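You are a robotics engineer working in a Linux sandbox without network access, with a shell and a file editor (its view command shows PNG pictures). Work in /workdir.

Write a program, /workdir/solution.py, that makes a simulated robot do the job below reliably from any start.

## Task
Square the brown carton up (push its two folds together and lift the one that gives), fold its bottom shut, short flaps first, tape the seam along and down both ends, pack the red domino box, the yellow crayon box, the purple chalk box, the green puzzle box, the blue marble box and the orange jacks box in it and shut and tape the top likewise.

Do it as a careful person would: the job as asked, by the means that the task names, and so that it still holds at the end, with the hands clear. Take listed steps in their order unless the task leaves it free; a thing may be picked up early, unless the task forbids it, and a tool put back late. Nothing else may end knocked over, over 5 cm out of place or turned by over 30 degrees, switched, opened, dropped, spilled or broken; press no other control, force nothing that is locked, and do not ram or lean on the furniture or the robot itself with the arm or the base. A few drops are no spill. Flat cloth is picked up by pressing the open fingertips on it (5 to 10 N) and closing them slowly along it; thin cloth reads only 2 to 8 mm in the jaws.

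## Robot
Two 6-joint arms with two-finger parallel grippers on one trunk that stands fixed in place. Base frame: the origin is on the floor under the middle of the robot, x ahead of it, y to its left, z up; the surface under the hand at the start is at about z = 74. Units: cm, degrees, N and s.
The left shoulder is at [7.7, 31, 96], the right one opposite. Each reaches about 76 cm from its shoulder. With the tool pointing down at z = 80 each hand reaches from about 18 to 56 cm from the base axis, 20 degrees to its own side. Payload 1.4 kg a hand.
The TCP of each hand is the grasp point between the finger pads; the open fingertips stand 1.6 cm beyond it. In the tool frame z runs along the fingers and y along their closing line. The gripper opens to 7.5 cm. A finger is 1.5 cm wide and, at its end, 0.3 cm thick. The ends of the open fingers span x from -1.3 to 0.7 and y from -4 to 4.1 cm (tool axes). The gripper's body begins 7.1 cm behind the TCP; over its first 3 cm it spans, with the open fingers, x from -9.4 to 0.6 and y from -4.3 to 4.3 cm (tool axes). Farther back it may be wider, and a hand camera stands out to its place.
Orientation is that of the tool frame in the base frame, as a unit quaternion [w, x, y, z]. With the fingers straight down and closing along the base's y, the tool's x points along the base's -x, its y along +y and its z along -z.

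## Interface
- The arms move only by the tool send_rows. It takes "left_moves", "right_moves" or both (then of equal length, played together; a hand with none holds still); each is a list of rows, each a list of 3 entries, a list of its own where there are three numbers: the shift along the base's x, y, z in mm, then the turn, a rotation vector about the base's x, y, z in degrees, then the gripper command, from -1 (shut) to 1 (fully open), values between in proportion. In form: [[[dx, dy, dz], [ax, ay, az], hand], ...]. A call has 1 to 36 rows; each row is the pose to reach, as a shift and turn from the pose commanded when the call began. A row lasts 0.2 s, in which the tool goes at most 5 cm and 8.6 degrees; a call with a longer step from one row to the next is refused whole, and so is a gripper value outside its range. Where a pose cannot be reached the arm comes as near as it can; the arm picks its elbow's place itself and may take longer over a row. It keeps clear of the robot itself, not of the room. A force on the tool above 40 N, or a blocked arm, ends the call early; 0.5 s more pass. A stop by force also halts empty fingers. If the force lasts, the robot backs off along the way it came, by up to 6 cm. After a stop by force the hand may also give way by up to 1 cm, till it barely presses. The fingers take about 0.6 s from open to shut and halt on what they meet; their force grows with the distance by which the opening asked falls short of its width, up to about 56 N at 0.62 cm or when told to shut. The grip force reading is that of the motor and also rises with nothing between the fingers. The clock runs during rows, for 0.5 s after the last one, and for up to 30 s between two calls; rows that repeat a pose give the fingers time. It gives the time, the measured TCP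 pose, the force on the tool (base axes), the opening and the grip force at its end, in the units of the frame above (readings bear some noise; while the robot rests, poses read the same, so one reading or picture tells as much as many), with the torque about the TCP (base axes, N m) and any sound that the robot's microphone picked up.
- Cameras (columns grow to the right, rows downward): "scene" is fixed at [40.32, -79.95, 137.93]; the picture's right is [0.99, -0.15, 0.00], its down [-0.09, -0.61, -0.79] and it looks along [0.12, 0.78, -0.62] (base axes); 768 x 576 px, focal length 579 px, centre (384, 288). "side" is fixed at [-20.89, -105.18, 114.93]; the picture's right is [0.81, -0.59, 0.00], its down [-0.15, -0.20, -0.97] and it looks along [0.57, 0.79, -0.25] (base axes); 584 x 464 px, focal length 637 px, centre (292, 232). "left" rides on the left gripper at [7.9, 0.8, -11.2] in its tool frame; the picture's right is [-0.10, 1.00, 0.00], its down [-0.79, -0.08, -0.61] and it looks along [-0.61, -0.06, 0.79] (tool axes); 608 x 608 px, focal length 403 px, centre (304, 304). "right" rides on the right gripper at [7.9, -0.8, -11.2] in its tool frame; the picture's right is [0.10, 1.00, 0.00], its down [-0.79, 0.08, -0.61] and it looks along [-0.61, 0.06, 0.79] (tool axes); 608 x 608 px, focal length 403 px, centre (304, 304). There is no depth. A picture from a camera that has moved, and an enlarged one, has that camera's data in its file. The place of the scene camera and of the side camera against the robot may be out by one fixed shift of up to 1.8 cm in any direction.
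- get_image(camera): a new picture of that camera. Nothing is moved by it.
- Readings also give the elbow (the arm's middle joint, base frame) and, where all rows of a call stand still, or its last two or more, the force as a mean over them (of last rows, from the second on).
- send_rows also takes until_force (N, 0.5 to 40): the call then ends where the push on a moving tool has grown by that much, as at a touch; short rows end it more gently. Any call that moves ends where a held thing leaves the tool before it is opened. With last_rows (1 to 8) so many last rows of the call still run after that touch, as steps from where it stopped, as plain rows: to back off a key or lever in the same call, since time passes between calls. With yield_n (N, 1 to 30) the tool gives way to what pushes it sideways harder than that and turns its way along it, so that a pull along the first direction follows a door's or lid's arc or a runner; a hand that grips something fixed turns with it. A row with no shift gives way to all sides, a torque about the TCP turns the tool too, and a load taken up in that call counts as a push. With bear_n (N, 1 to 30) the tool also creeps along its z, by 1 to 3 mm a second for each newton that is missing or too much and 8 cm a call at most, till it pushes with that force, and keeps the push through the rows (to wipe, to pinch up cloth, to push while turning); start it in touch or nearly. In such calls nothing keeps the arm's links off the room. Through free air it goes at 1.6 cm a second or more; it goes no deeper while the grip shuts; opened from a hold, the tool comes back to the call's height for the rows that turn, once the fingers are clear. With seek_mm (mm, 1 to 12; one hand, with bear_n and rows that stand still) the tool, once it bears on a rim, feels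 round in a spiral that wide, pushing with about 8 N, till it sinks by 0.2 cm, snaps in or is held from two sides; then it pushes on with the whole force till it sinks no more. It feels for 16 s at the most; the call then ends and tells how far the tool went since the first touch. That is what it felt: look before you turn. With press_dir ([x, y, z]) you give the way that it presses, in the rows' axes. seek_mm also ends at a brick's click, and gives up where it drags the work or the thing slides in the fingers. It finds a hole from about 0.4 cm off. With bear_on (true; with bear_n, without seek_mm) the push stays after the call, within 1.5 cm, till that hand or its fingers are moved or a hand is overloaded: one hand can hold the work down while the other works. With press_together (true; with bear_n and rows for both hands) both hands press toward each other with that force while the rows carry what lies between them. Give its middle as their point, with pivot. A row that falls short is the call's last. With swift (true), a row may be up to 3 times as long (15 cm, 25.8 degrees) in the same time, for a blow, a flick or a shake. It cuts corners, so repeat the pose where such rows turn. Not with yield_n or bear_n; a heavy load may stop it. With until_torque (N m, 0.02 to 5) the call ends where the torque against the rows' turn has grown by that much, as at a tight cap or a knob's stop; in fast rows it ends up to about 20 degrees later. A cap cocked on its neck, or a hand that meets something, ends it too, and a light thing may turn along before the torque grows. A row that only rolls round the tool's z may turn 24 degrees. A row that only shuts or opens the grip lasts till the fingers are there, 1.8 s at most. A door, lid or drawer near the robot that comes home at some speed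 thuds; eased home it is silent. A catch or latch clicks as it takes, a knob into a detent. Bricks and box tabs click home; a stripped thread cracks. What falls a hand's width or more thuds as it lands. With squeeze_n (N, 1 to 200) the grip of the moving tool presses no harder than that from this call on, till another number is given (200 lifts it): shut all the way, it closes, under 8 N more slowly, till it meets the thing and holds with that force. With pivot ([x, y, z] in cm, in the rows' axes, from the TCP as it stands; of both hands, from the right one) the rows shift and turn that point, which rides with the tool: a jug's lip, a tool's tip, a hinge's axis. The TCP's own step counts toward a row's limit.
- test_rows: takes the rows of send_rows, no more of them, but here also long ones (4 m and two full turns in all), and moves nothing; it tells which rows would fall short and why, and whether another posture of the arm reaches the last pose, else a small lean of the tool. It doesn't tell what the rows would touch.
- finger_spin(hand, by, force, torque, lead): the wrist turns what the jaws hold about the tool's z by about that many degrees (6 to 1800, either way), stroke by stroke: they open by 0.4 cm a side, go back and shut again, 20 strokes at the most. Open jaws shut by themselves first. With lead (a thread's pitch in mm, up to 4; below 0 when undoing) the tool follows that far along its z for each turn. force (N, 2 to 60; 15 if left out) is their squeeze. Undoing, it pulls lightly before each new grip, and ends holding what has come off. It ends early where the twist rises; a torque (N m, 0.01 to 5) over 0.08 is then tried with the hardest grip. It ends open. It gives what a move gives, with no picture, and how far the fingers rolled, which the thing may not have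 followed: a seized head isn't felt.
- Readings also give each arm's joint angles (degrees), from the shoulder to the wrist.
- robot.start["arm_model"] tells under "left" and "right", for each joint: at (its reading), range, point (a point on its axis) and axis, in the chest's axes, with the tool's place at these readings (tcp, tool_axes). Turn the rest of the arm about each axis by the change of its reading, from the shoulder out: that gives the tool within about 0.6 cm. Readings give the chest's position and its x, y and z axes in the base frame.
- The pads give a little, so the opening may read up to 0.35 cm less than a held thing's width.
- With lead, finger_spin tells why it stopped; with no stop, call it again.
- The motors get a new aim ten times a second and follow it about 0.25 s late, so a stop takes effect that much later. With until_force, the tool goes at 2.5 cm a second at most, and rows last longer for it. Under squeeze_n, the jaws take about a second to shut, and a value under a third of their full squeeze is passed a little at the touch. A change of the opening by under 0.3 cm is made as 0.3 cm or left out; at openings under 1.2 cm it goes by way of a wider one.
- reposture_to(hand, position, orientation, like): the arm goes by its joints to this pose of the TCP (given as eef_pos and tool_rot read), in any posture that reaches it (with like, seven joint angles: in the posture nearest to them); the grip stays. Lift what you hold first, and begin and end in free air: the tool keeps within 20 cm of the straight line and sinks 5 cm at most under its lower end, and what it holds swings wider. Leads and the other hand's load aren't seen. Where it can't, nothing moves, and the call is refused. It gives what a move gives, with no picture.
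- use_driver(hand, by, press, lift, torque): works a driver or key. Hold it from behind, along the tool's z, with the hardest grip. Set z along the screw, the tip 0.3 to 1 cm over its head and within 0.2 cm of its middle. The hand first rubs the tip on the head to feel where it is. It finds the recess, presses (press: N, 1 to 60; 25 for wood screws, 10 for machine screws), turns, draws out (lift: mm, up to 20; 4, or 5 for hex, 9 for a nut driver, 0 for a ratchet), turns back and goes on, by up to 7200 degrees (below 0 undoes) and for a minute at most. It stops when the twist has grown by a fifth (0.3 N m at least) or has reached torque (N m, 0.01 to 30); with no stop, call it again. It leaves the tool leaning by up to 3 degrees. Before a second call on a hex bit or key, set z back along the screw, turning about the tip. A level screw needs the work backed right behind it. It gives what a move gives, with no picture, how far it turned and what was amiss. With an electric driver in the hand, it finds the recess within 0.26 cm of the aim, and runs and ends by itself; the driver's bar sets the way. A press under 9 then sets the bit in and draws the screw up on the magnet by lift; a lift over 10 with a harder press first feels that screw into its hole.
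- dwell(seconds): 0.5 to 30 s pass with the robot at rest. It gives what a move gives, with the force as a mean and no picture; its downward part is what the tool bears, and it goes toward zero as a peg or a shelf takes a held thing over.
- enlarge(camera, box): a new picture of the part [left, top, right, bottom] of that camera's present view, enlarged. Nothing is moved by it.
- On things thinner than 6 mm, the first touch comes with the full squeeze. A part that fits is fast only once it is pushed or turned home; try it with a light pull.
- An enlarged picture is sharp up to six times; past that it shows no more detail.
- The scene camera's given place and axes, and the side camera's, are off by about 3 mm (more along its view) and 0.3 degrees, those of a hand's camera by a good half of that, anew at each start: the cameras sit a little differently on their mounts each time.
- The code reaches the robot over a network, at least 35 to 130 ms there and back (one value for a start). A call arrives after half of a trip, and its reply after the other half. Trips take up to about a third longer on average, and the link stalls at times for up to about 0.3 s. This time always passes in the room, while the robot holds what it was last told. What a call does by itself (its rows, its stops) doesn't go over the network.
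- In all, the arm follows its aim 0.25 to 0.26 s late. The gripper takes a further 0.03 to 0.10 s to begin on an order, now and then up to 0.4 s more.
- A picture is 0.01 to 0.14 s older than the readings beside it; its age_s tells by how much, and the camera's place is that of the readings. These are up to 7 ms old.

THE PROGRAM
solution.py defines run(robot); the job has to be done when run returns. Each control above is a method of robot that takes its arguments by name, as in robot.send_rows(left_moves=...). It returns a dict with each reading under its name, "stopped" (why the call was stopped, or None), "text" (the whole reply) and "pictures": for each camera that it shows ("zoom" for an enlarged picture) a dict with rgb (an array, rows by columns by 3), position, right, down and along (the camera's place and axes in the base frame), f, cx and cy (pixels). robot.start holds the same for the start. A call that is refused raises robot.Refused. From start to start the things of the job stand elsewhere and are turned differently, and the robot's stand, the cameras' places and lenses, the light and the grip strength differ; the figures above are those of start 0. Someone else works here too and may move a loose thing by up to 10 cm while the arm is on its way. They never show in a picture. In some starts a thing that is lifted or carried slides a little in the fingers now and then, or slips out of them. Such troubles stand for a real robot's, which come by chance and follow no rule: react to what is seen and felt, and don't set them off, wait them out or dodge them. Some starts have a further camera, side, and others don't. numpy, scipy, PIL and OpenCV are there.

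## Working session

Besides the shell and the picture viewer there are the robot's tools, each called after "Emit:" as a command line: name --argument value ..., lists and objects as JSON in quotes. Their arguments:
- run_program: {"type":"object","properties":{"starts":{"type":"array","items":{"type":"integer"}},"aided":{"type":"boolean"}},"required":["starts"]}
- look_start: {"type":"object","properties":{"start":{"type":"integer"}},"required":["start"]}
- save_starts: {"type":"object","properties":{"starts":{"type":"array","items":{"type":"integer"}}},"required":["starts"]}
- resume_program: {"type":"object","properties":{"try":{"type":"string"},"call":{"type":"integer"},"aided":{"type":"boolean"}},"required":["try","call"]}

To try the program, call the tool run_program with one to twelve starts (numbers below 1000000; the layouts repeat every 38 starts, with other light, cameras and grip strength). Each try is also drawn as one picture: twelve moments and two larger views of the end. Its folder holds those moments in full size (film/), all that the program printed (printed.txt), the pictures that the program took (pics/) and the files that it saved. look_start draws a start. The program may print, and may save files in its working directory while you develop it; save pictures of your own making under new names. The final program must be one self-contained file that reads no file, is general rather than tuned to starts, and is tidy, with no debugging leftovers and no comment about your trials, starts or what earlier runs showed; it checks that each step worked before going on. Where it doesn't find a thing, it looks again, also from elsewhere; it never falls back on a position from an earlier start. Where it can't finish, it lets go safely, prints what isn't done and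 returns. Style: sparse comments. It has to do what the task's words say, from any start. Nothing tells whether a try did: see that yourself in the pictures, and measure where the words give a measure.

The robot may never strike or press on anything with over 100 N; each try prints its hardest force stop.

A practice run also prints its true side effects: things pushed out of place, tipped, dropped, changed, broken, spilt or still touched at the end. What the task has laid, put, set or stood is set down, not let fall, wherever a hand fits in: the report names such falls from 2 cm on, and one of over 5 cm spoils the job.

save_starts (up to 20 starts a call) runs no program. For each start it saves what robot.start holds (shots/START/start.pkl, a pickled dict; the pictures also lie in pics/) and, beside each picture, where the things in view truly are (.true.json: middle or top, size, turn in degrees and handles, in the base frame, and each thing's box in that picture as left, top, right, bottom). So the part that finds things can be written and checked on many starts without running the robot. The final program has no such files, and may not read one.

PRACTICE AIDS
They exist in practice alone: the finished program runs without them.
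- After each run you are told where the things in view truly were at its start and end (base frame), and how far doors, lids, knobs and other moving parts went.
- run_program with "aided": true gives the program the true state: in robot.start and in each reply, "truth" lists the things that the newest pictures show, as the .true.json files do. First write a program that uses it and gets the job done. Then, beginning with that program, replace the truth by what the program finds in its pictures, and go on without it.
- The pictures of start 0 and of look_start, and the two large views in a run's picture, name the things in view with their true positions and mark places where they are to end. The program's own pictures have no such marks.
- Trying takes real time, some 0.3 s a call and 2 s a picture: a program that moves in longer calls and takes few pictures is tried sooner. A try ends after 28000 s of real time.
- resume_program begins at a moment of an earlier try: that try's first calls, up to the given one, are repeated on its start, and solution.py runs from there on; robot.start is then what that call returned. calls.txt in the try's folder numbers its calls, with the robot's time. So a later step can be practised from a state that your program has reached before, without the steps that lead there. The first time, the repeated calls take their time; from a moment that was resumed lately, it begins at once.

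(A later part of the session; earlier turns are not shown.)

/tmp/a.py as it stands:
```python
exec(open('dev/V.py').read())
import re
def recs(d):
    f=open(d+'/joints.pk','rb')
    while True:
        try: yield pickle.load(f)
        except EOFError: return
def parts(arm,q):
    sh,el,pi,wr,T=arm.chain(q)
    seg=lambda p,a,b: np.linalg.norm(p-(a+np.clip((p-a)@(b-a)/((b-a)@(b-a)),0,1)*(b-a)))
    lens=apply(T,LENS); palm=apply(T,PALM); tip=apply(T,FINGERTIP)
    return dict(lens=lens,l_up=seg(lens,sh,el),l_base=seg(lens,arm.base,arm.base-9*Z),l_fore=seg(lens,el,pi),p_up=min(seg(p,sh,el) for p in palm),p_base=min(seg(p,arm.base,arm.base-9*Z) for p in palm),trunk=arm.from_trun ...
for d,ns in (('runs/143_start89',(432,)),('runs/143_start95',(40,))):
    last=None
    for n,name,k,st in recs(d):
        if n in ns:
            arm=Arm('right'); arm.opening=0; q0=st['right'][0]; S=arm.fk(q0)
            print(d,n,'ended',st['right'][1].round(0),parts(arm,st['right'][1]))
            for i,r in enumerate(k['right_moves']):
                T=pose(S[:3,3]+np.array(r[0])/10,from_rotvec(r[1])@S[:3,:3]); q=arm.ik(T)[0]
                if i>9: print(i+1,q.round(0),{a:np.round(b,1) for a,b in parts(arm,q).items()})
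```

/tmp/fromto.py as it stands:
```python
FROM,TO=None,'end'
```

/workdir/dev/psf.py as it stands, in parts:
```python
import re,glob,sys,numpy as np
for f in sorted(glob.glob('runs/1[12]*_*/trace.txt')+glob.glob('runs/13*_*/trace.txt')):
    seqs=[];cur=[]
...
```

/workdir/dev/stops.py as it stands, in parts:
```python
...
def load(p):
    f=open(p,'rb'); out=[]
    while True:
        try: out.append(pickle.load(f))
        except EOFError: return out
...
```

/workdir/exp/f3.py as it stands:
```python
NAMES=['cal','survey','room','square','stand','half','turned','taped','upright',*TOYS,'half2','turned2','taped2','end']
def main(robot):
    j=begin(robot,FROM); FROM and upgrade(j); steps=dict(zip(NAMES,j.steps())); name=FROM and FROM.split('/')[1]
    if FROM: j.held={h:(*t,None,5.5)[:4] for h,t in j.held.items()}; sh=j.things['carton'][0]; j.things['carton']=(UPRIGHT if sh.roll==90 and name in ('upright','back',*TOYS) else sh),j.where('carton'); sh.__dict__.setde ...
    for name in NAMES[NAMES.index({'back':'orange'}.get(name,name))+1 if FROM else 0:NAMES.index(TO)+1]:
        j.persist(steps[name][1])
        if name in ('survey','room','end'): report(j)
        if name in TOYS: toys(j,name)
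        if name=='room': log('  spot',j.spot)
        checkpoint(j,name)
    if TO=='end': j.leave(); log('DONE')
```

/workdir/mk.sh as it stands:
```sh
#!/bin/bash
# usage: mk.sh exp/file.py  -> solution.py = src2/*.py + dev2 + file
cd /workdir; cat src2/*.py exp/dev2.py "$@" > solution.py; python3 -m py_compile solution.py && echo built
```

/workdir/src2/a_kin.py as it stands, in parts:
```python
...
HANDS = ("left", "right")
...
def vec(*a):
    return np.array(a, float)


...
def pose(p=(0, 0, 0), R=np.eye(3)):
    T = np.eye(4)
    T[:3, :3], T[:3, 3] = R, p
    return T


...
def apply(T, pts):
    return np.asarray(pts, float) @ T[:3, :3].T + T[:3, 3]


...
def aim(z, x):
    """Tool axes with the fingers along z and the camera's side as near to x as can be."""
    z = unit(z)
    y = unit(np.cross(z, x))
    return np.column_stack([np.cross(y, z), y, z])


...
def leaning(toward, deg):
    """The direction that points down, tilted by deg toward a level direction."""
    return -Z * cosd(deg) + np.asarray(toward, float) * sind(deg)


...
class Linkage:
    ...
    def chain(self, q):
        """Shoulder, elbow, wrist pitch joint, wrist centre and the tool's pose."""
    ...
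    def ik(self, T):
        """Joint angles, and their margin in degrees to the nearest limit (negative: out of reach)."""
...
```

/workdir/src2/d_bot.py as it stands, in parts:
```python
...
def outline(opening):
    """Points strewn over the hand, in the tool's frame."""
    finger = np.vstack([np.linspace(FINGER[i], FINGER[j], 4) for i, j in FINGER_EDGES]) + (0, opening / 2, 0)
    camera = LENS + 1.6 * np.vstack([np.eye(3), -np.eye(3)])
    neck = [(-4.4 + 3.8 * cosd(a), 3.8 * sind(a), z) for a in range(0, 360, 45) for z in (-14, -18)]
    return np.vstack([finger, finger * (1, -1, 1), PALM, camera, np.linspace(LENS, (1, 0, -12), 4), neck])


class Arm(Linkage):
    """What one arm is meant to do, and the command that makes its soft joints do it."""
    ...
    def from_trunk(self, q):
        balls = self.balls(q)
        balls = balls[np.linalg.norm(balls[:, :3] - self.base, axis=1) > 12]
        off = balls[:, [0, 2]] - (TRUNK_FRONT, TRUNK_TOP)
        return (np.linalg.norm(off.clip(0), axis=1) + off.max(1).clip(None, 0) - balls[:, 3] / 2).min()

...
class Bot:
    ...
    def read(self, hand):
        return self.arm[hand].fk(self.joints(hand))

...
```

```bash
cd /workdir && for d in runs/12[0-9]_* runs/13[0-9]_* runs/143_*; do [ -f $d/log.txt ] || continue; n=$(grep -c "spread_long_flaps" $d/log.txt); [ $n -gt 0 ] && { echo "== $d $n $(tail -1 $d/log.txt | cut -c1-20)"; grep -B3 -A2 "spread_long_flaps" $d/log.txt | grep -o "see [a-z_]*:[0-9]*>[a-z_]*\|wall.*\|FAIL.*" | paste - - | cut -c1-130 | head -8; }; done; grep -l "fold_short_flaps" runs/12[0-9]_*/log.txt runs/13[0-9]_*/log.txt runs/143_*/log.txt | wc -l
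```

```text
== runs/120_start40 1 DONE
see slide:1636>clamp	wall 89.9 btf=5 fbf=90 lbf=90
see fold_and_tape:2388>fold_short_flaps	wall 89.9 btf=5 fbf=90 lbf=90
see fold_short_flaps:2186>spread_long_flaps	wall 89.9 fbf=90 lbf=90
see fold_and_tape:2388>fold_short_flaps	wall 89.9 lbf=90 ltf=64 rtf=58
see fold_and_tape:2390>fold_far_flap	wall 92.2 btf=72 ltf=89 rbf=90 rtf=88
== runs/120_start46 1 DONE
see slide:1636>clamp	wall 89.6 btf=4 fbf=90 lbf=90
see fold_and_tape:2388>fold_short_flaps	wall 89.6 bbf=90 btf=4 fbf=90 rbf=90
see fold_short_flaps:2186>spread_long_flaps	wall 89.6 fbf=90 lbf=90
see fold_and_tape:2388>fold_short_flaps	wall 89.6 lbf=90 ltf=64 rbf=90 rtf=63
see fold_and_tape:2390>fold_far_flap	wall 91.2 btf=72 ltf=89 rbf=90 rtf=88
== runs/120_start47 1 DONE
see slide:1636>clamp	wall 90.0 btf=5 fbf=90 lbf=90
see fold_and_tape:2388>fold_short_flaps	wall 90.0 btf=5 fbf=90 lbf=90
see fold_short_flaps:2186>spread_long_flaps	wall 90.0 fbf=90 lbf=90
see fold_and_tape:2388>fold_short_flaps	wall 90.0 lbf=90 ltf=56 rbf=90 rtf=66
see fold_and_tape:2390>fold_far_flap	wall 92.4 btf=73 ltf=89 rbf=90 rtf=88
== runs/120_start48 1 DONE
see slide:1636>clamp	wall 89.9 btf=6 fbf=90 lbf=90 rbf=90
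see fold_and_tape:2388>fold_short_flaps	wall 89.9 btf=6 fbf=90 lbf=90 rbf=90
see fold_short_flaps:2186>spread_long_flaps	wall 89.9 fbf=90 lbf=90
see fold_and_tape:2388>fold_short_flaps	wall 89.9 lbf=90 ltf=64 rbf=90 rtf=57
see fold_and_tape:2390>fold_far_flap	wall 91.4 btf=73 ltf=89 rbf=90 rtf=88
== runs/120_start49 1 DONE
see slide:1636>clamp	wall 89.4 btf=5 fbf=90 rbf=90
see fold_and_tape:2388>fold_short_flaps	wall 89.4 btf=5 fbf=90 lbf=90
see fold_short_flaps:2186>spread_long_flaps	wall 89.4 fbf=90 lbf=90
see fold_and_tape:2388>fold_short_flaps	wall 89.4 lbf=90 ltf=65 rbf=90 rtf=58
see fold_and_tape:2390>fold_far_flap	wall 91.1 btf=73 ltf=89 rbf=90 rtf=88
== runs/126_start51 1 DONE
see slide:1656>clamp	wall 89.0 btf=5 fbf=90 lbf=90
see fold_and_tape:2417>fold_short_flaps	wall 89.0 btf=5 fbf=90 lbf=90
see fold_short_flaps:2214>spread_long_flaps	wall 89.0 fbf=90 lbf=90
see fold_and_tape:2417>fold_short_flaps	wall 89.0 ltf=64 rbf=90 rtf=56
see fold_and_tape:2419>fold_far_flap	wall 91.0 btf=76 ltf=89 rbf=90 rtf=88
== runs/126_start52 1 DONE
see slide:1656>clamp	wall 91.2 btf=4 fbf=90 lbf=90
see fold_and_tape:2417>fold_short_flaps	wall 91.2 btf=4 fbf=90 lbf=90
see fold_short_flaps:2214>spread_long_flaps	wall 91.2 fbf=90 lbf=90
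see fold_and_tape:2417>fold_short_flaps	wall 91.2 lbf=90 ltf=61 rtf=64
see fold_and_tape:2419>fold_far_flap	wall 92.4 bbf=90 btf=73 ltf=89 rtf=88
== runs/126_start53 1 DONE
see slide:1656>clamp	wall 89.6 btf=6 fbf=90 rbf=90
see fold_and_tape:2417>fold_short_flaps	wall 89.6 btf=6 fbf=90 lbf=90 rbf=90
see fold_short_flaps:2214>spread_long_flaps	wall 89.6 fbf=90 lbf=90
see fold_and_tape:2417>fold_short_flaps	wall 89.6 lbf=90 ltf=64 rbf=90 rtf=58
see fold_and_tape:2419>fold_far_flap	wall 91.3 btf=74 ltf=89 rbf=90 rtf=88
== runs/126_start56 1 DONE
see slide:1656>clamp	wall 89.5 btf=5 fbf=90 rbf=90
see fold_and_tape:2417>fold_short_flaps	wall 89.5 btf=5 fbf=90 rbf=90
see fold_short_flaps:2214>spread_long_flaps	wall 89.5 fbf=90 lbf=90
see fold_and_tape:2417>fold_short_flaps	wall 89.5 lbf=90 ltf=66 rtf=58
== runs/126_start57 1 DONE
see slide:1656>clamp	wall 87.8 btf=7 fbf=90 lbf=90
see fold_and_tape:2417>fold_short_flaps	wall 87.8 btf=7 fbf=90 lbf=90 rbf=90
see fold_short_flaps:2214>spread_long_flaps	wall 87.8 fbf=90 lbf=90
see fold_and_tape:2417>fold_short_flaps	wall 87.8 lbf=90 ltf=65 rbf=90 rtf=58
see fold_and_tape:2419>fold_far_flap	wall 89.4 btf=72 ltf=88 rbf=90 rtf=89
== runs/126_start88 1 DONE
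see slide:1656>clamp	wall 88.9 btf=5 fbf=90 lbf=90 rbf=90
see fold_and_tape:2417>fold_short_flaps	wall 88.9 btf=5 fbf=90 lbf=90 rbf=90
see fold_short_flaps:2214>spread_long_flaps	wall 88.9 lbf=90 rbf=90
see fold_and_tape:2417>fold_short_flaps	wall 88.9 lbf=90 ltf=65 rtf=58
see fold_and_tape:2419>fold_far_flap	wall 90.7 btf=75 ltf=89 rbf=90 rtf=88
== runs/130_start58 1 DONE
see slide:1661>clamp	wall 87.7 btf=4 fbf=90 lbf=90 rbf=90
see fold_and_tape:2422>fold_short_flaps	wall 87.7 btf=4 fbf=90 rbf=90
see fold_short_flaps:2219>spread_long_flaps	wall 87.7 fbf=90 lbf=90
see fold_and_tape:2422>fold_short_flaps	wall 87.7 ltf=64 rbf=90 rtf=66
see fold_and_tape:2424>fold_far_flap	wall 89.4 btf=73 ltf=88 rbf=90 rtf=89
== runs/130_start59 1 DONE
see slide:1661>clamp	wall 90.7 btf=7 fbf=90 rbf=90
see fold_and_tape:2422>fold_short_flaps	wall 90.7 btf=7 fbf=90 lbf=90 rbf=90
see fold_short_flaps:2219>spread_long_flaps	wall 90.7 fbf=90 lbf=90
see fold_and_tape:2422>fold_short_flaps	wall 90.7 lbf=90 ltf=63 rbf=90 rtf=65
see fold_and_tape:2424>fold_far_flap	wall 92.4 btf=74 ltf=89 rbf=90 rtf=88
== runs/130_start60 1 DONE
see slide:1661>clamp	wall 88.5 btf=3 fbf=90 lbf=90
see fold_and_tape:2422>fold_short_flaps	wall 88.5 btf=3 fbf=90 lbf=90
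see fold_short_flaps:2219>spread_long_flaps	wall 88.5 fbf=90 lbf=90
see fold_and_tape:2422>fold_short_flaps	wall 88.5 lbf=90 ltf=65 rtf=58
see fold_and_tape:2424>fold_far_flap	wall 90.4 btf=73 ltf=89 rbf=90 rtf=88
== runs/130_start61 1   TRUE abort [50.9, 
see slide:1661>clamp	wall 87.5 btf=3 fbf=90 lbf=90 rbf=90
see fold_and_tape:2422>fold_short_flaps	wall 87.4 btf=3 fbf=90 lbf=90 rbf=90
see fold_short_flaps:2219>spread_long_flaps	wall 87.5 fbf=90 rbf=90
see fold_and_tape:2422>fold_short_flaps	wall 87.5 lbf=90 ltf=65 rtf=58
see fold_and_tape:2424>fold_far_flap	wall 87.4 btf=75 ltf=88 rbf=90 rtf=89
== runs/130_start62 1 DONE
see slide:1661>clamp	wall 88.6 btf=5 fbf=90 lbf=90 rbf=90
see fold_and_tape:2422>fold_short_flaps	wall 88.6 btf=5 fbf=90 lbf=90 rbf=90
see fold_short_flaps:2219>spread_long_flaps	wall 88.6 fbf=90 lbf=90 rbf=90
see fold_and_tape:2422>fold_short_flaps	wall 88.6 lbf=90 ltf=65 rtf=58
see fold_and_tape:2424>fold_far_flap	wall 90.5 btf=74 ltf=89 rbf=90 rtf=88
== runs/131_start64 1   TRUE abort [42.3, 
see true_up:2138>see_shear	wall 86.3 
see fold_and_tape:2422>fold_short_flaps	wall 79.7 lbf=22
see fold_short_flaps:2219>spread_long_flaps	wall 76.3 fbf=-3 lbf=22
FAIL approach:1533>travel:902 the right hand cannot reach [ 61. -13.  97.]	see g:2859>recover
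wall 76.3 fbf=-3 lbf=22	
== runs/134_start66 1 DONE
see slide:1661>clamp	wall 91.2 btf=6 fbf=90 lbf=90 rbf=90
see fold_and_tape:2430>fold_short_flaps	wall 91.2 btf=6 fbf=90 lbf=90 rbf=90
see fold_short_flaps:2223>spread_long_flaps	wall 91.2 fbf=90 lbf=90
see fold_and_tape:2430>fold_short_flaps	wall 91.2 lbf=90 ltf=65 rbf=90 rtf=65
FAIL fold_far_flap:2305>turn_in:2291 the fingers have missed the far flap	
== runs/134_start67 1 DONE
see slide:1661>clamp	wall 89.0 btf=7 fbf=90 lbf=90 rbf=90
see fold_and_tape:2430>fold_short_flaps	wall 89.0 btf=7 fbf=90 lbf=90 rbf=90
see fold_short_flaps:2223>spread_long_flaps	wall 89.0 fbf=90 lbf=90
see fold_and_tape:2430>fold_short_flaps	wall 89.0 ltf=64 rbf=90 rtf=58
== runs/134_start68 1 DONE
see slide:1661>clamp	wall 90.9 btf=4 fbf=90 rbf=90
see fold_and_tape:2430>fold_short_flaps	wall 90.9 btf=4 fbf=90 lbf=90 rbf=90
see fold_short_flaps:2223>spread_long_flaps	wall 90.9 fbf=90 rbf=90
see fold_and_tape:2430>fold_short_flaps	wall 90.9 lbf=90 ltf=64 rtf=62
see fold_and_tape:2432>fold_far_flap	wall 92.4 btf=71 ltf=89 rbf=90 rtf=88
== runs/136_start76 1 DONE
see slide:1663>clamp	wall 91.2 btf=4 fbf=90 lbf=90
see fold_and_tape:2432>fold_short_flaps	wall 91.2 btf=4 fbf=90 lbf=90
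see fold_short_flaps:2225>spread_long_flaps	wall 91.2 fbf=90 lbf=90
see fold_and_tape:2432>fold_short_flaps	wall 91.2 lbf=90 ltf=65 rtf=59
FAIL fold_far_flap:2307>turn_in:2293 the fingers have missed the far flap	
== runs/136_start77 1 DONE
see slide:1663>clamp	wall 87.7 btf=5 fbf=90 lbf=90 rbf=90
see fold_and_tape:2432>fold_short_flaps	wall 87.7 btf=5 fbf=90 lbf=90 rbf=90
see fold_short_flaps:2225>spread_long_flaps	wall 87.7 fbf=90 lbf=90 rbf=90
see fold_and_tape:2432>fold_short_flaps	wall 87.7 lbf=90 ltf=64 rbf=90 rtf=58
see fold_and_tape:2434>fold_far_flap	wall 88.7 btf=73 ltf=88 rbf=90 rtf=89
== runs/136_start80 1 DONE
see slide:1663>clamp	wall 92.4 btf=5 fbf=90 lbf=90
see fold_and_tape:2432>fold_short_flaps	wall 92.4 btf=5 fbf=90 lbf=90
see fold_short_flaps:2225>spread_long_flaps	wall 92.4 fbf=90 lbf=90
see fold_and_tape:2432>fold_short_flaps	wall 92.4 lbf=90 ltf=65 rbf=90 rtf=58
FAIL fold_far_flap:2307>turn_in:2293 the fingers have missed the far flap	
== runs/136_start81 1 DONE
see g:2869>recover	wall 88.6 btf=6 lbf=90 rbf=90
see slide:1663>clamp	wall 88.6 btf=6 fbf=90 lbf=90 rbf=90
see fold_and_tape:2432>fold_short_flaps	wall 88.6 btf=6 fbf=90 lbf=90 rbf=90
see fold_short_flaps:2225>spread_long_flaps	wall 88.6 fbf=90 lbf=90
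see fold_and_tape:2432>fold_short_flaps	wall 88.6 ltf=64 rbf=90 rtf=58
see fold_and_tape:2434>fold_far_flap	wall 90.6 btf=75 ltf=89 rbf=90 rtf=89
== runs/136_start83 1 DONE
see slide:1663>clamp	wall 90.1 btf=5 fbf=90 lbf=90 rbf=90
see fold_and_tape:2432>fold_short_flaps	wall 90.1 btf=5 fbf=90 lbf=90 rbf=90
see fold_short_flaps:2225>spread_long_flaps	wall 90.1 fbf=90 lbf=90
see fold_and_tape:2432>fold_short_flaps	wall 90.1 lbf=90 ltf=65 rbf=90 rtf=56
see fold_and_tape:2434>fold_far_flap	wall 92.4 btf=74 ltf=89 rbf=90 rtf=88
== runs/143_start91 1 DONE
see slide:1665>clamp	wall 89.9 btf=5 fbf=90 lbf=90 rbf=90
see fold_and_tape:2461>fold_short_flaps	wall 89.9 btf=5 fbf=90 rbf=90
see fold_short_flaps:2249>spread_long_flaps	wall 89.9 fbf=90 lbf=90
see fold_and_tape:2461>fold_short_flaps	wall 89.9 lbf=90 ltf=63 rbf=90 rtf=65
see fold_far_flap:2355>seen_anew	wall 91.1 btf=72 ltf=89 rbf=90 rtf=88
== runs/143_start92 1 DONE
see slide:1665>clamp	wall 89.0 bbf=90 btf=5 lbf=90 rbf=90
see fold_and_tape:2461>fold_short_flaps	wall 89.0 bbf=90 btf=5 lbf=90 rbf=90
see fold_short_flaps:2249>spread_long_flaps	wall 89.0 fbf=90 rbf=90
see fold_and_tape:2461>fold_short_flaps	wall 89.0 lbf=90 ltf=62 rbf=90 rtf=64
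== runs/143_start96 1   TRUE abort [37.0, 
see true_up:2168>see_shear	wall 86.3 lbf=31
see true_up:2168>see_shear	wall 86.5 lbf=31
see true_up:2168>see_shear	wall 87.6 lbf=31
see fold_short_flaps:2249>spread_long_flaps	wall 79.9 fbf=-3 lbf=31
FAIL push_short_flaps:2273>approach:1544 the carton has moved	see g:2898>recover
wall 79.9 fbf=-3 lbf=31	
== runs/143_start98 1 DONE
see slide:1665>clamp	wall 90.3 btf=5 fbf=90 lbf=90
see fold_and_tape:2461>fold_short_flaps	wall 90.3 btf=5 fbf=90 lbf=90 rbf=90
see fold_short_flaps:2249>spread_long_flaps	wall 90.3 fbf=90 lbf=90
see fold_and_tape:2461>fold_short_flaps	wall 90.3 lbf=90 ltf=65 rbf=90 rtf=64
see fold_far_flap:2355>seen_anew	wall 92.4 btf=72 ltf=89 rbf=90 rtf=88
50
```

```bash
cd /workdir && cat > /tmp/d.py <<'E'
exec(open('/tmp/a.py').read().split("for d,ns")[0])
from collections import defaultdict
low=defaultdict(list)
for d in sorted(glob.glob('runs/143_start9[0-8]'))+sorted(glob.glob('runs/136_*')):
    org={int(l.split()[0]):re.sub(r':\d+','',l.split()[1]) for l in open(d+'/trace.txt')}
    for n,name,k,st in recs(d):
        for h in HANDS:
            if h+'_moves' in k and n in org:
                arm=Arm(h); sh,el,_,_,T=arm.chain(st[h][0]); o=3.75*(1+k[h+'_moves'][-1][2])
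                low[org[n],h].append(np.linalg.norm(apply(T,outline(round(o)))[:,None]-np.linspace(sh,el,9),axis=2).min()-5.5)
for k,v in sorted(low.items(),key=lambda kv:min(kv[1]))[:14]: print(k,len(v),np.percentile(v,(0,2,10,50)).round(1))
good,bad=pickle.load(open('/tmp/gb.pk','rb')); arm=Arm('right'); arm.opening=6
def f(q):
    sh,el,_,_,T=arm.chain(q); return np.linalg.norm(apply(T,outline(6.0))[:,None]-np.linspace(sh,el,9),axis=2).min()-5.5
print(np.percentile([min(f(q),arm.from_trunk(q)/2) for q,_ in bad],(0,10,50,90,97,100)))
print([round(f(q),1) for h in HANDS for R in [np.eye(3)] for r in (19,28) for q in [Arm(h).ik(pose(Arm(h).base+vec(r,0,6),aim(leaning(X,10),-X)))[0]]])
E
python /tmp/d.py
```

```text
('let_go>jaws', 'right') 61 [-0.4 -0.3  4.5 17.7]
('recover>let_go', 'right') 45 [-0.4 -0.3 -0.2 16.5]
('calibrate>travel', 'right') 156 [-0.2  3.6  4.4 12. ]
('shut>jaws', 'right') 253 [0.  0.3 4.9 9.5]
('stand_back>travel', 'right') 455 [ 0.   4.   6.7 15.7]
('glance>travel', 'right') 426 [3.4 4.2 4.7 9.3]
('glance>travel', 'left') 265 [3.5 4.3 5.  9.1]
('shut>jaws', 'left') 255 [ 3.5  4.4  7.3 10.4]
('approach>travel', 'left') 325 [ 3.5  4.3  6.9 10.4]
('take>jaws', 'right') 384 [ 3.6  4.4  7.  18.1]
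('take>travel', 'right') 198 [ 3.6  4.1  6.  10.4]
('calibrate>travel', 'left') 184 [ 4.   8.3 12.3 18.4]
('stand_back>travel', 'left') 401 [ 4.   4.6 11.6 20.2]
('take>jaws', 'left') 209 [ 4.   4.5  6.9 15.8]
[-2.66 -1.98 -0.9  -0.01  0.67  1.73]
[np.float64(4.4), np.float64(8.5), np.float64(4.4), np.float64(8.5)]
```

```bash
cd /workdir && wc -l src2/*.py && cat go.sh && cat src2/d_bot.py
```

```text
   213 src2/a_kin.py
   298 src2/b_see.py
    79 src2/c_things.py
   428 src2/d_bot.py
    78 src2/e_cal.py
   174 src2/f_look.py
   397 src2/g_hand.py
   231 src2/h_gun.py
   811 src2/i_job.py
  2709 total
#!/bin/bash
# usage: go.sh FROM|- TO [file]
cd /workdir; f=$([ "$1" = - ] && echo None || echo "'$1'"); echo "FROM,TO=$f,'$2'" > /tmp/fromto.py; ./mk.sh ${3:-exp/f3.py} /tmp/fromto.py
[ "$1" != - ] && grep "CHECKPOINT ${1#*/} " runs/${1%/*}/log.txt


# ---------------------------------------------------------------- motion

FINGER = np.array([(0.7, 0, 1.6), (-1.3, 0, 1.6), (0.7, 0.3, 1.6), (-1.3, 0.3, 1.6), (0.7, 0, -0.5), (-3.2, 0, -0.5),
                   (-1, 1.0, -0.5), (0.7, 0, -3), (-5.6, 0, -3), (-1.5, 2.0, -3), (0.7, 0, -6.5), (-8.8, 0, -6.5),
                   (-0.5, 3.3, -6.5), (-4, 3.5, -6.5)])
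PALM = np.array([(x, y, z) for x in (-9.4, -4.4, 0.6) for y in (-4.5, 0, 4.5) for z in (-7.1, -11)])
LENS, SIGHT = vec(7.9, 0, -11.2), unit(vec(-0.61, 0, 0.79))
FINGER_EDGES = [(0, 4), (4, 7), (7, 10), (1, 5), (5, 8), (8, 11), (2, 6), (3, 6), (6, 9), (9, 12), (9, 13), (13, 11)]
MOST_LEAD = 9.9
TRUNK_FRONT, TRUNK_TOP = 18.0, 87.0
TRUNK = np.array(list(product((-8, TRUNK_FRONT), (-40, 40), (80, TRUNK_TOP))))


@lru_cache(maxsize=None)
def outline(opening):
    """Points strewn over the hand, in the tool's frame."""
    finger = np.vstack([np.linspace(FINGER[i], FINGER[j], 4) for i, j in FINGER_EDGES]) + (0, opening / 2, 0)
    camera = LENS + 1.6 * np.vstack([np.eye(3), -np.eye(3)])
    neck = [(-4.4 + 3.8 * cosd(a), 3.8 * sind(a), z) for a in range(0, 360, 45) for z in (-14, -18)]
    return np.vstack([finger, finger * (1, -1, 1), PALM, camera, np.linspace(LENS, (1, 0, -12), 4), neck])


class Arm(Linkage):
    """What one arm is meant to do, and the command that makes its soft joints do it."""

    def __init__(self, hand):
        super().__init__(hand)
        self.name, self.nominal, self.mount = hand, Linkage(hand), np.zeros(6)
        self.goal = self.sent = self.turning = None
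        self.adrift = False
        self.opening, self.push, self.way, self.trim = 7.5, np.zeros(3), np.zeros(6), np.zeros(6)
        self.lag = np.array([-STICTION, STICTION])
        self.carry()

    def carry(self, shape=None, grip=np.eye(4), weight=0.0, tip=FINGERTIP):
        """What the hand holds, the tool's pose in that thing's frame, its weight and the tool's point that counts."""
        self.load = apply(inv(grip), shape.rows[::3, 0]) if shape else np.zeros((0, 3))
        self.grip, self.weight, self.tip = grip, weight, tip

    def strength(self, T, push):
        """The share of this push that the arm can give before it counts as blocked."""
        q = self.ik(T)[0]
        return min(1.0, MOST_LEAD / (gap(self.fk(q + self.give(q, push, self.tip)), self.fk(q))[0] + 1e-6))

    def command(self, T, push):
        q, push = self.ik(T)[0], push * self.strength(T, push)
        moved = np.abs(q - self.turning) > 0.15
        self.way = np.where(moved, np.sign(q - self.turning), self.way)
        self.turning = np.where(moved, q, self.turning)
        lead = self.give(q, push, self.tip)
        if self.weight:
            lead += self.give(q, Z * self.weight, apply(inv(self.grip), 2.5 * Z))
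        q = np.clip(q + lead + self.trim + np.where(self.way > 0, self.lag[1], self.lag[0]), Q_LOW, Q_HIGH)
        q[2] = max(q[2], FORE_BEND + 6)
        return self.nominal.fk(q)

    def learn(self, before, now):
        """Notes by how much each joint has stopped short of its command, after a move through free air."""
        short = np.clip(self.nominal.ik(self.sent)[0] - now, -2.5, 2.5)
        for side, sign in enumerate((-1, 1)):
            telling = (self.way == sign) & ((now - before) * sign > 2)
            self.lag[side] += 0.35 * telling * (short - self.lag[side])

    def pieces(self, q, opening):
        """The arm as convex pieces, each of points and a radius."""
        shoulder, elbow, pitch, wrist, T = self.chain(q)
        fingers = [(apply(T, (FINGER + (0, opening / 2, 0)) * (1, s, 1)), 0.0) for s in (-1, 1)]
        links = ((apply(T, (-4.4, 0, -12)), wrist, 3.8, 2), (wrist, pitch, 4.6, 3), (pitch, elbow, 3.8, 6),
                 (elbow, shoulder, 4.3, 6), (apply(T, LENS), apply(T, (1, 0, -13)), 1.6, 3))
        return fingers + [(apply(T, PALM), 0.0)] + [(np.linspace(a, b, n), r) for a, b, r, n in links]

    def from_trunk(self, q):
        balls = self.balls(q)
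        balls = balls[np.linalg.norm(balls[:, :3] - self.base, axis=1) > 12]
        off = balls[:, [0, 2]] - (TRUNK_FRONT, TRUNK_TOP)
        return (np.linalg.norm(off.clip(0), axis=1) + off.max(1).clip(None, 0) - balls[:, 3] / 2).min()

    def balls(self, q, opening=None):
        pieces = self.pieces(q, self.opening if opening is None else opening) + [(apply(self.fk(q), self.load), 0.0)]
        return np.vstack([np.column_stack([pts, np.full(len(pts), r)]) for pts, r in pieces])


def distance(balls, others):
    return (np.linalg.norm(balls[:, None, :3] - others[:, :3], axis=2) - balls[:, 3:] - others[:, 3]).min()


class Bot:
    """Moves the hands through poses given in the base frame, and takes pictures."""

    def __init__(self, robot):
        self.robot, self.last, self.heard = robot, robot.start, ""
        self.arm = {h: Arm(h) for h in HANDS}
        self.scene, self.scene_error = robot.start["pictures"]["scene"], np.zeros(6)
        self.obstacles, self.gains, self.table = {}, {}, None
        for h, arm in self.arm.items():
            arm.opening, arm.turning = self.width(h), self.joints(h)
            arm.sent, arm.goal = self.reported(h), self.read(h)

    def reported(self, hand):
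        w, x, y, z = self.last[hand + "_tool_rot"]
        return pose(self.last[hand + "_eef_pos"], Rotation.from_quat([x, y, z, w]).as_matrix())

    def joints(self, hand):
        return self.arm[hand].nominal.ik(self.reported(hand))[0]

    def read(self, hand):
        return self.arm[hand].fk(self.joints(hand))

    def goal(self, hand):
        return self.arm[hand].goal

    def width(self, hand):
        return float(self.last[hand + "_gripper_width"])

    def tip(self, hand):
        return apply(self.read(hand), self.arm[hand].tip)

    def miss(self, hand):
        return self.tip(hand) - apply(self.goal(hand), self.arm[hand].tip)

    def idle(self, hands=HANDS):
        return [h for h in hands if not np.any(self.arm[h].push)]

    def cramped(self, hand, T):
        """Whether this command takes the arm close to the trunk or to the other arm."""
        return self.room(hand, self.arm[hand].nominal.ik(T)[0], but=("table", *self.obstacles)) < 1.5

    def send(self, rows, opening=None, **options):
        """Sends commands as they are, splitting long steps. Returns the reason if they were cut short."""
        rows = {h: [self.arm[h].sent] + r for h, r in rows.items()}
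        fine = {h: [] for h in rows}
        for i in range(1, len(next(iter(rows.values())))):
            steps = np.array([gap(r[i - 1], r[i]) for r in rows.values()]) / (4.9, 8.4)
            n = max(1, int(np.ceil(steps.max())))
            for h, r in rows.items():
                fine[h] += [blend(r[i - 1], r[i], (k + 1) / n) for k in range(n)]
        count, grips = len(next(iter(fine.values()))), {}
        for h in fine:
            arm = self.arm[h]
            old, arm.opening = arm.opening, (opening or {}).get(h, arm.opening)
            grips[h] = np.clip(2 * np.linspace(old, arm.opening, count + 1)[1:] / 7.5 - 1, -1, 1)
        for first in range(0, count, 36):
            moves = {}
            for h, r in fine.items():
                arm = self.arm[h]
                moves[h + "_moves"] = [[(10 * (T[:3, 3] - arm.sent[:3, 3])).tolist(),
                                        to_rotvec(T[:3, :3] @ arm.sent[:3, :3].T).tolist(), float(grip)]
                                       for T, grip in zip(r[first:first + 36], grips[h][first:])]
            try:
                if any(self.cramped(h, T) for h, r in fine.items() for T in r[first:first + 36][::-2]):
                    verdict = self.robot.test_rows(**moves)["text"]
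                    expect("fall short" not in verdict, verdict)
                self.last = self.robot.send_rows(**moves, **options)
            except self.robot.Refused as refusal:
                raise Failure(f"a move was refused: {refusal}")
            for h, r in fine.items():
                self.arm[h].sent = r[first:first + 36][-1]
            self.heard += "".join(line for line in self.last["text"].splitlines() if line.startswith("heard"))
            why = self.last["stopped"] or "; ".join(str(v) for k, v in self.last.items() if "out of reach" in k)
            if why and not self.resume(why, min(36, count - first)):
                halted, meant = HANDS if self.last["stopped"] else list(fine), {h: self.arm[h].sent for h in HANDS}
                for h in halted:
                    lag = 0 if self.last["stopped"] else np.where(self.arm[h].way > 0, *self.arm[h].lag[::-1])
                    self.arm[h].sent, self.arm[h].adrift = self.arm[h].nominal.fk(self.joints(h) + lag), True
                # a pinched flap that turns on its crease is reported as lost, though the jaws still have it
                lost = re.search(r"row (\d+) \((\w+) hand\).*left the tool", why)
                if lost and not self.arm[lost[2]].weight and self.width(lost[2]) > 0.1:
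                    done = min(first + int(lost[1]), count - 1)
                    return self.send({h: fine.get(h, [meant[h]] * count)[done:] for h in HANDS}, **options)
                for h in halted:
                    self.arm[h].goal, self.arm[h].push, self.arm[h].trim = self.read(h), np.zeros(3), np.zeros(6)
                return why
        return None

    def resume(self, why, rows):
        """A soft wrist that ends a call under a light load passes for blocked; then the commands are given anew."""
        blocked = re.search(rf"row {rows} \((\w+) hand\): the arm was blocked", why)
        arm = blocked and self.arm[blocked[1]]
        if not arm or not (arm.weight or np.any(arm.push)) or np.linalg.norm(self.miss(arm.name)) > 4.5:
            return False
        for hand in (OTHER[arm.name], arm.name):
            self.anchor(hand)
        return not any(arm.adrift for arm in self.arm.values())

    def anchor(self, hand):
        """After the robot has changed a command by itself: sets it to the one that is on record here."""
        arm = self.arm[hand]
        arm.adrift, (x, y, z, w) = True, Rotation.from_matrix(arm.sent[:3, :3]).as_quat()
        with suppress(self.robot.Refused):
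            self.last = self.robot.reposture_to(hand=hand, position=arm.sent[:3, 3].tolist(), orientation=[w, x, y, z],
                                                like=self.last[hand + "_joint angles"])
            arm.adrift = bool(self.last["stopped"])

    def press_together(self, force, rows):
        """For a moment, presses the shut hands toward each other harder than commands alone can."""
        still = [[[0, 0, 0], [0, 0, 0], -1]] * rows
        self.last = self.robot.send_rows(left_moves=still, right_moves=still, bear_n=force, press_together=True)
        for hand in HANDS:
            self.anchor(hand)

    def play(self, poses, push=None, **options):
        """One row for each pose; a hand's push changes evenly to the new one on the way."""
        poses = {**{h: [self.goal(h)] for h in push or {}}, **poses}
        count, rows = max(len(p) for p in poses.values()), {}
        for h, path in poses.items():
            arm = self.arm[h]
            old, new = arm.push, np.asarray((push or {}).get(h, arm.push), float)
            rows[h] = [arm.command(path[min(i, len(path) - 1)], old + (new - old) * (i + 1) / count)
                       for i in range(count)]
            arm.goal, arm.push = path[-1], new
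        why = self.send(rows, **options)
        if why:
            raise Failure(why)

    def move(self, step=2.5, turn=6.0, rows=1, **ways):
        """Straight lines through each hand's waypoints; the hands pass their waypoints together."""
        options = {k: ways.pop(k) for k in list(ways) if k not in HANDS}
        ways = {h: [self.goal(h)] + (w if isinstance(w, list) else [w]) for h, w in ways.items()}
        poses = {h: [] for h in ways}
        for i in range(1, max(len(w) for w in ways.values())):
            ends = {h: (w[min(i - 1, len(w) - 1)], w[min(i, len(w) - 1)]) for h, w in ways.items()}
            n = max(max(gap(*e)[0] / step, gap(*e)[1] / turn) for e in ends.values())
            n = max(rows, int(np.ceil(n - 1e-6)))
            for h, e in ends.items():
                poses[h] += [self.arm[h].eased(blend(*e, (k + 1) / n), self.arm[h].tip) for k in range(n)]
        if not options and self.idle(poses) == list(poses):
            poses = {h: path + path[-1:] * 2 for h, path in poses.items()}
        self.play(poses, **options)

    def press(self, rows=4, **forces):
        self.play({h: [self.goal(h)] * rows for h in forces}, forces)

    def settle(self, *hands, within=0.2, tries=3):
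        """In free air: trims the commands until the tips are where they are meant to be."""
        for _ in range(tries):
            off = [h for h in hands if np.linalg.norm(self.miss(h)) > within]
            if not off:
                break
            for h in off:
                arm = self.arm[h]
                error = arm.ik(arm.goal)[0] - self.joints(h)
                error[np.abs(error) < 0.2 * STICTION + 0.05] = 0
                reverse = error * arm.way < 0
                arm.trim = np.clip(arm.trim + np.where(reverse, 0.3, 0.9) * error, -2.5, 2.5)
                arm.way = np.where(error != 0, np.sign(error), arm.way)
            self.play({h: [self.goal(h)] * 2 for h in off})

    def creep(self, hand, path):
        """In free air, pose by pose: what the joints fall short by at each is added to the next command."""
        arm = self.arm[hand]
        for T in path:
            self.move(**{hand: T}, step=1.4, turn=3.5)
            if np.linalg.norm(self.miss(hand)) < 2.5:
                arm.trim = np.clip(arm.trim + 0.75 * (arm.ik(arm.goal)[0] - self.joints(hand)), -3, 3)

    def back_off(self, hand):
        """Takes the hand away from what it is close to."""
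        arm = self.arm[hand]
        for way in (3.2 * Z - 2.5 * arm.goal[:3, 2], 5 * Z, 5 * Z + 2 * X, 4 * Z + 4 * X):
            arm.goal = self.read(hand)
            if self.room(hand, self.joints(hand)) > 2:
                return
            with suppress(Failure):
                return self.move(**{hand: shifted(arm.goal, way)}, step=1.2)

    def jaws(self, rows=4, squeeze=None, **widths):
        """Sets the openings, in cm."""
        for h, w in widths.items():
            self.arm[h].opening = w
        options = {} if squeeze is None else {"squeeze_n": squeeze}
        if widths:
            self.send({h: [self.arm[h].sent] * rows for h in widths}, **options)

    def shut(self, *hands):
        """Shuts hands that are meant to be empty."""
        for rows in (2, 4):
            self.jaws(**{h: 0 for h in hands}, rows=rows)
            caught = {h: min(self.width(h) + 3, 7.5) for h in hands if self.width(h) > 1.0}
            if not caught:
                return
        self.jaws(**caught)
        raise Failure("the fingers are not free")

    def room(self, hand, q, opening=None, but=()):
        """How far the arm, at these joint angles, keeps from all else, and its load from the table's edge."""
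        arm, other = self.arm[hand], self.arm[OTHER[hand]]
        balls = arm.balls(q, opening)
        gaps = [distance(balls, other.balls(other.ik(other.goal)[0])) - 4.5, arm.from_trunk(q)]
        gaps += [(shape.clearance(apply(inv(T), balls[:, :3])) - balls[:, 3]).min()
                 for name, (shape, T) in self.obstacles.items() if name not in but]
        if "table" not in but:
            gaps.append((balls[:, 2] - balls[:, 3]).min() - TABLE - 3)
            if arm.weight:
                gaps.append(self.table.inset([(arm.fk(q) @ inv(arm.grip))[:3, 3]]) - 3)
        return min(gaps)

    def route(self, hand, stations, step):
        arm, path = self.arm[hand], [stations[0]]
        for a, b in zip(stations, stations[1:]):
            probe = [arm.fk(a + (b - a) * t) for t in np.linspace(0, 1, 5)]
            n = 4 * max(max(gap(A, B)[0] / step, gap(A, B)[1] / (2 * step)) for A, B in zip(probe, probe[1:]))
            path += list(np.linspace(a, b, int(np.ceil(n)) + 1)[1:])
        return path

    def travel(self, hand, goal, step=3.5):
        """Goes by the joints, over or round whatever is in the way."""
        arm = self.arm[hand]
        ends = [self.goal(hand), arm.eased(goal, arm.tip)]
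        if arm.margin(ends[1]) < -1:
            raise Failure(f"the {hand} hand cannot reach {goal[:3, 3].round()}")
        qs = [arm.ik(T)[0] for T in ends]
        tight = [min(self.room(hand, q), 2.5) - 0.3 for q in qs]

        def aside(T, up, back, out=0):
            U = shifted(T, up * Z + back * unit((arm.base - T[:3, 3]) * (1, 1, 0)) + out * arm.side * Y)
            return arm.ik(arm.eased(U, arm.tip))[0]

        def slack(path, floor):
            least = np.inf
            for i, q in enumerate(path):
                wanted = min(2.5, tight[0] + 0.5 * i, tight[1] + 0.5 * (len(path) - 1 - i))
                least = min(least, self.room(hand, q) - wanted)
                if least < floor:
                    break
            return least

        detours = [(0, 0), (5, 0), (10, 0), (16, 2), (3, 9), (11, 10), (20, 10), (8, 18), (3, 2, 16)]
        best = (-np.inf, None)
        for first, second in sorted(((a, b) for a in detours for b in detours), key=lambda p: sum(p[0] + p[1])):
            vias = [aside(T, *d) for T, d in zip(ends, (first, second)) if any(d)]
            if all((q > Q_LOW).all() and (q < Q_HIGH).all() for q in vias):
                path = self.route(hand, [qs[0], *vias, qs[1]], step)
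                best = max(best, (slack(path, best[0]), path), key=lambda b: b[0])
                if best[0] >= 0:
                    break
        if best[0] < -2:
            raise Failure(f"the {hand} hand finds no free way to {goal[:3, 3].round()}")
        if arm.adrift:
            self.anchor(hand)
        arm.trim = np.zeros(6)
        self.play({hand: [arm.fk(q) for q in best[1][1:]] + [ends[1]] * 3})
        if not arm.weight and not arm.adrift:
            arm.learn(best[1][max(-5, -len(best[1]))], self.joints(hand))

    def veil(self, hand, q, points):
        """The share of the points that the arm, at these joint angles, hides from the scene camera."""
        balls, eye = self.arm[hand].balls(q), np.asarray(self.scene["position"])
        rays = (points - eye) / np.linalg.norm(points - eye, axis=1, keepdims=True)
        off = np.linalg.norm(np.cross(balls[:, None, :3] - eye, rays), axis=2)
        return (off < 1.25 * balls[:, 3:] + 2.5).any(0).mean()

    def rests(self, hand):
        """Joint angles at which the hand is up and out of the way."""
        arm = self.arm[hand]
        turns = [rot(Z, arm.side * azimuth) for azimuth in range(-30, 76, 15)]
        poses = [pose(arm.base + R @ vec(r, 0, 6), R @ aim(leaning(X, 10), -X)) for R in turns for r in (19, 28)]
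        return [q for q, _ in map(arm.ik, poses) if self.room(hand, q) > 5]

    def stand_back(self, points, hands=HANDS):
        """Takes the hands up and out of the scene camera's way to the points."""
        for h in self.idle(hands):
            arm = self.arm[h]
            now = arm.ik(arm.goal)[0]
            choices = [now] * int(self.room(h, now) > 3) + self.rests(h)
            if choices:
                q = min(choices, key=lambda q: self.veil(h, q, points) + 0.002 * gap(arm.fk(q), arm.goal)[0])
                if q is not now:
                    self.travel(h, arm.fk(q))

    def make_way(self, hand, *poses):
        """Takes the other arm back if it is near the hand's way through these poses."""
        arm, other = self.arm[hand], self.arm[OTHER[hand]]
        stations = [arm.ik(arm.eased(T, arm.tip))[0] for T in (arm.goal, *poses)]
        way = np.vstack([arm.balls(a + t * (b - a)) for a, b in zip(stations, stations[1:]) for t in (0.5, 0.75, 1)])
        if self.idle([other.name]) and distance(way, other.balls(other.ik(other.goal)[0])) < 7.5:
            rest = max(self.rests(other.name), default=None,
                       key=lambda q: min(12, distance(way, other.balls(q))) - 0.02 * gap(other.fk(q), other.goal)[0])
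            if rest is not None:
                self.travel(other.name, other.fk(rest))

    def picture(self, camera, around=None, radius=0.0):
        """A new picture; of the scene camera, enlarged about a point."""
        if camera in HANDS:
            self.last = self.robot.dwell(seconds=0.5)
        if around is None or camera != "scene":
            return self.robot.get_image(camera=camera)["pictures"][camera]
        whole = View(self.scene, camera_pose(self.scene))
        height, width = whole.free.shape
        half = np.array([4 / 3, 1]) * whole.f * radius / np.linalg.norm(around - whole.T[:3, 3])
        half *= min(1.0, width / 2 / half[0], height / 2 / half[1])
        middle = np.clip(whole.project(around), half, (width, height) - half)
        box = [int(c) for c in (*(middle - half), *(middle + half))]
        return self.robot.enlarge(camera=camera, box=box)["pictures"]["zoom"]

    def lens(self, view):
        """The true pose of a view's camera, as far as the errors of the robot are known."""
        if view.camera not in HANDS:
            return nudged(view.given, self.scene_error)
        arm = self.arm[view.camera]
        return nudged(arm.fk(view.joints) @ inv(arm.nominal.fk(view.joints)) @ view.given, arm.mount)

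    def view(self, camera, around=None, radius=0.0, picture=None):
        picture = picture or self.picture(camera, around, radius)
        view = View(picture, camera_pose(picture))
        view.camera, view.given = camera, view.T
        view.joints = self.joints(camera) if camera in HANDS else None
        view.T = self.lens(view)
        for h, arm in self.arm.items():
            pieces = arm.pieces(self.joints(h), self.width(h))
            for pts, radius in pieces[:3] if h == camera else pieces:
                view.cover(pts, 1.25 * radius + (0.6 if h == camera else 1.2))
        if self.gains.get(camera) is None:
            self.gains[camera] = view.cast()
        view.develop(np.ones(3) if self.gains[camera] is None else self.gains[camera])
        return view


def camera_pose(picture):
    left, _, right = np.linalg.svd(np.column_stack([picture[k] for k in ("right", "down", "along")]).astype(float))
    return pose(picture["position"], left @ right)


def watching(target, eye, side):
    """The tool's pose with its camera at the eye and the target in the free upper half of the picture."""
    sight = rot(Y, 14) @ SIGHT
    return reaching(eye, aim(np.asarray(target) - eye, side) @ aim(sight, X).T, LENS)
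```

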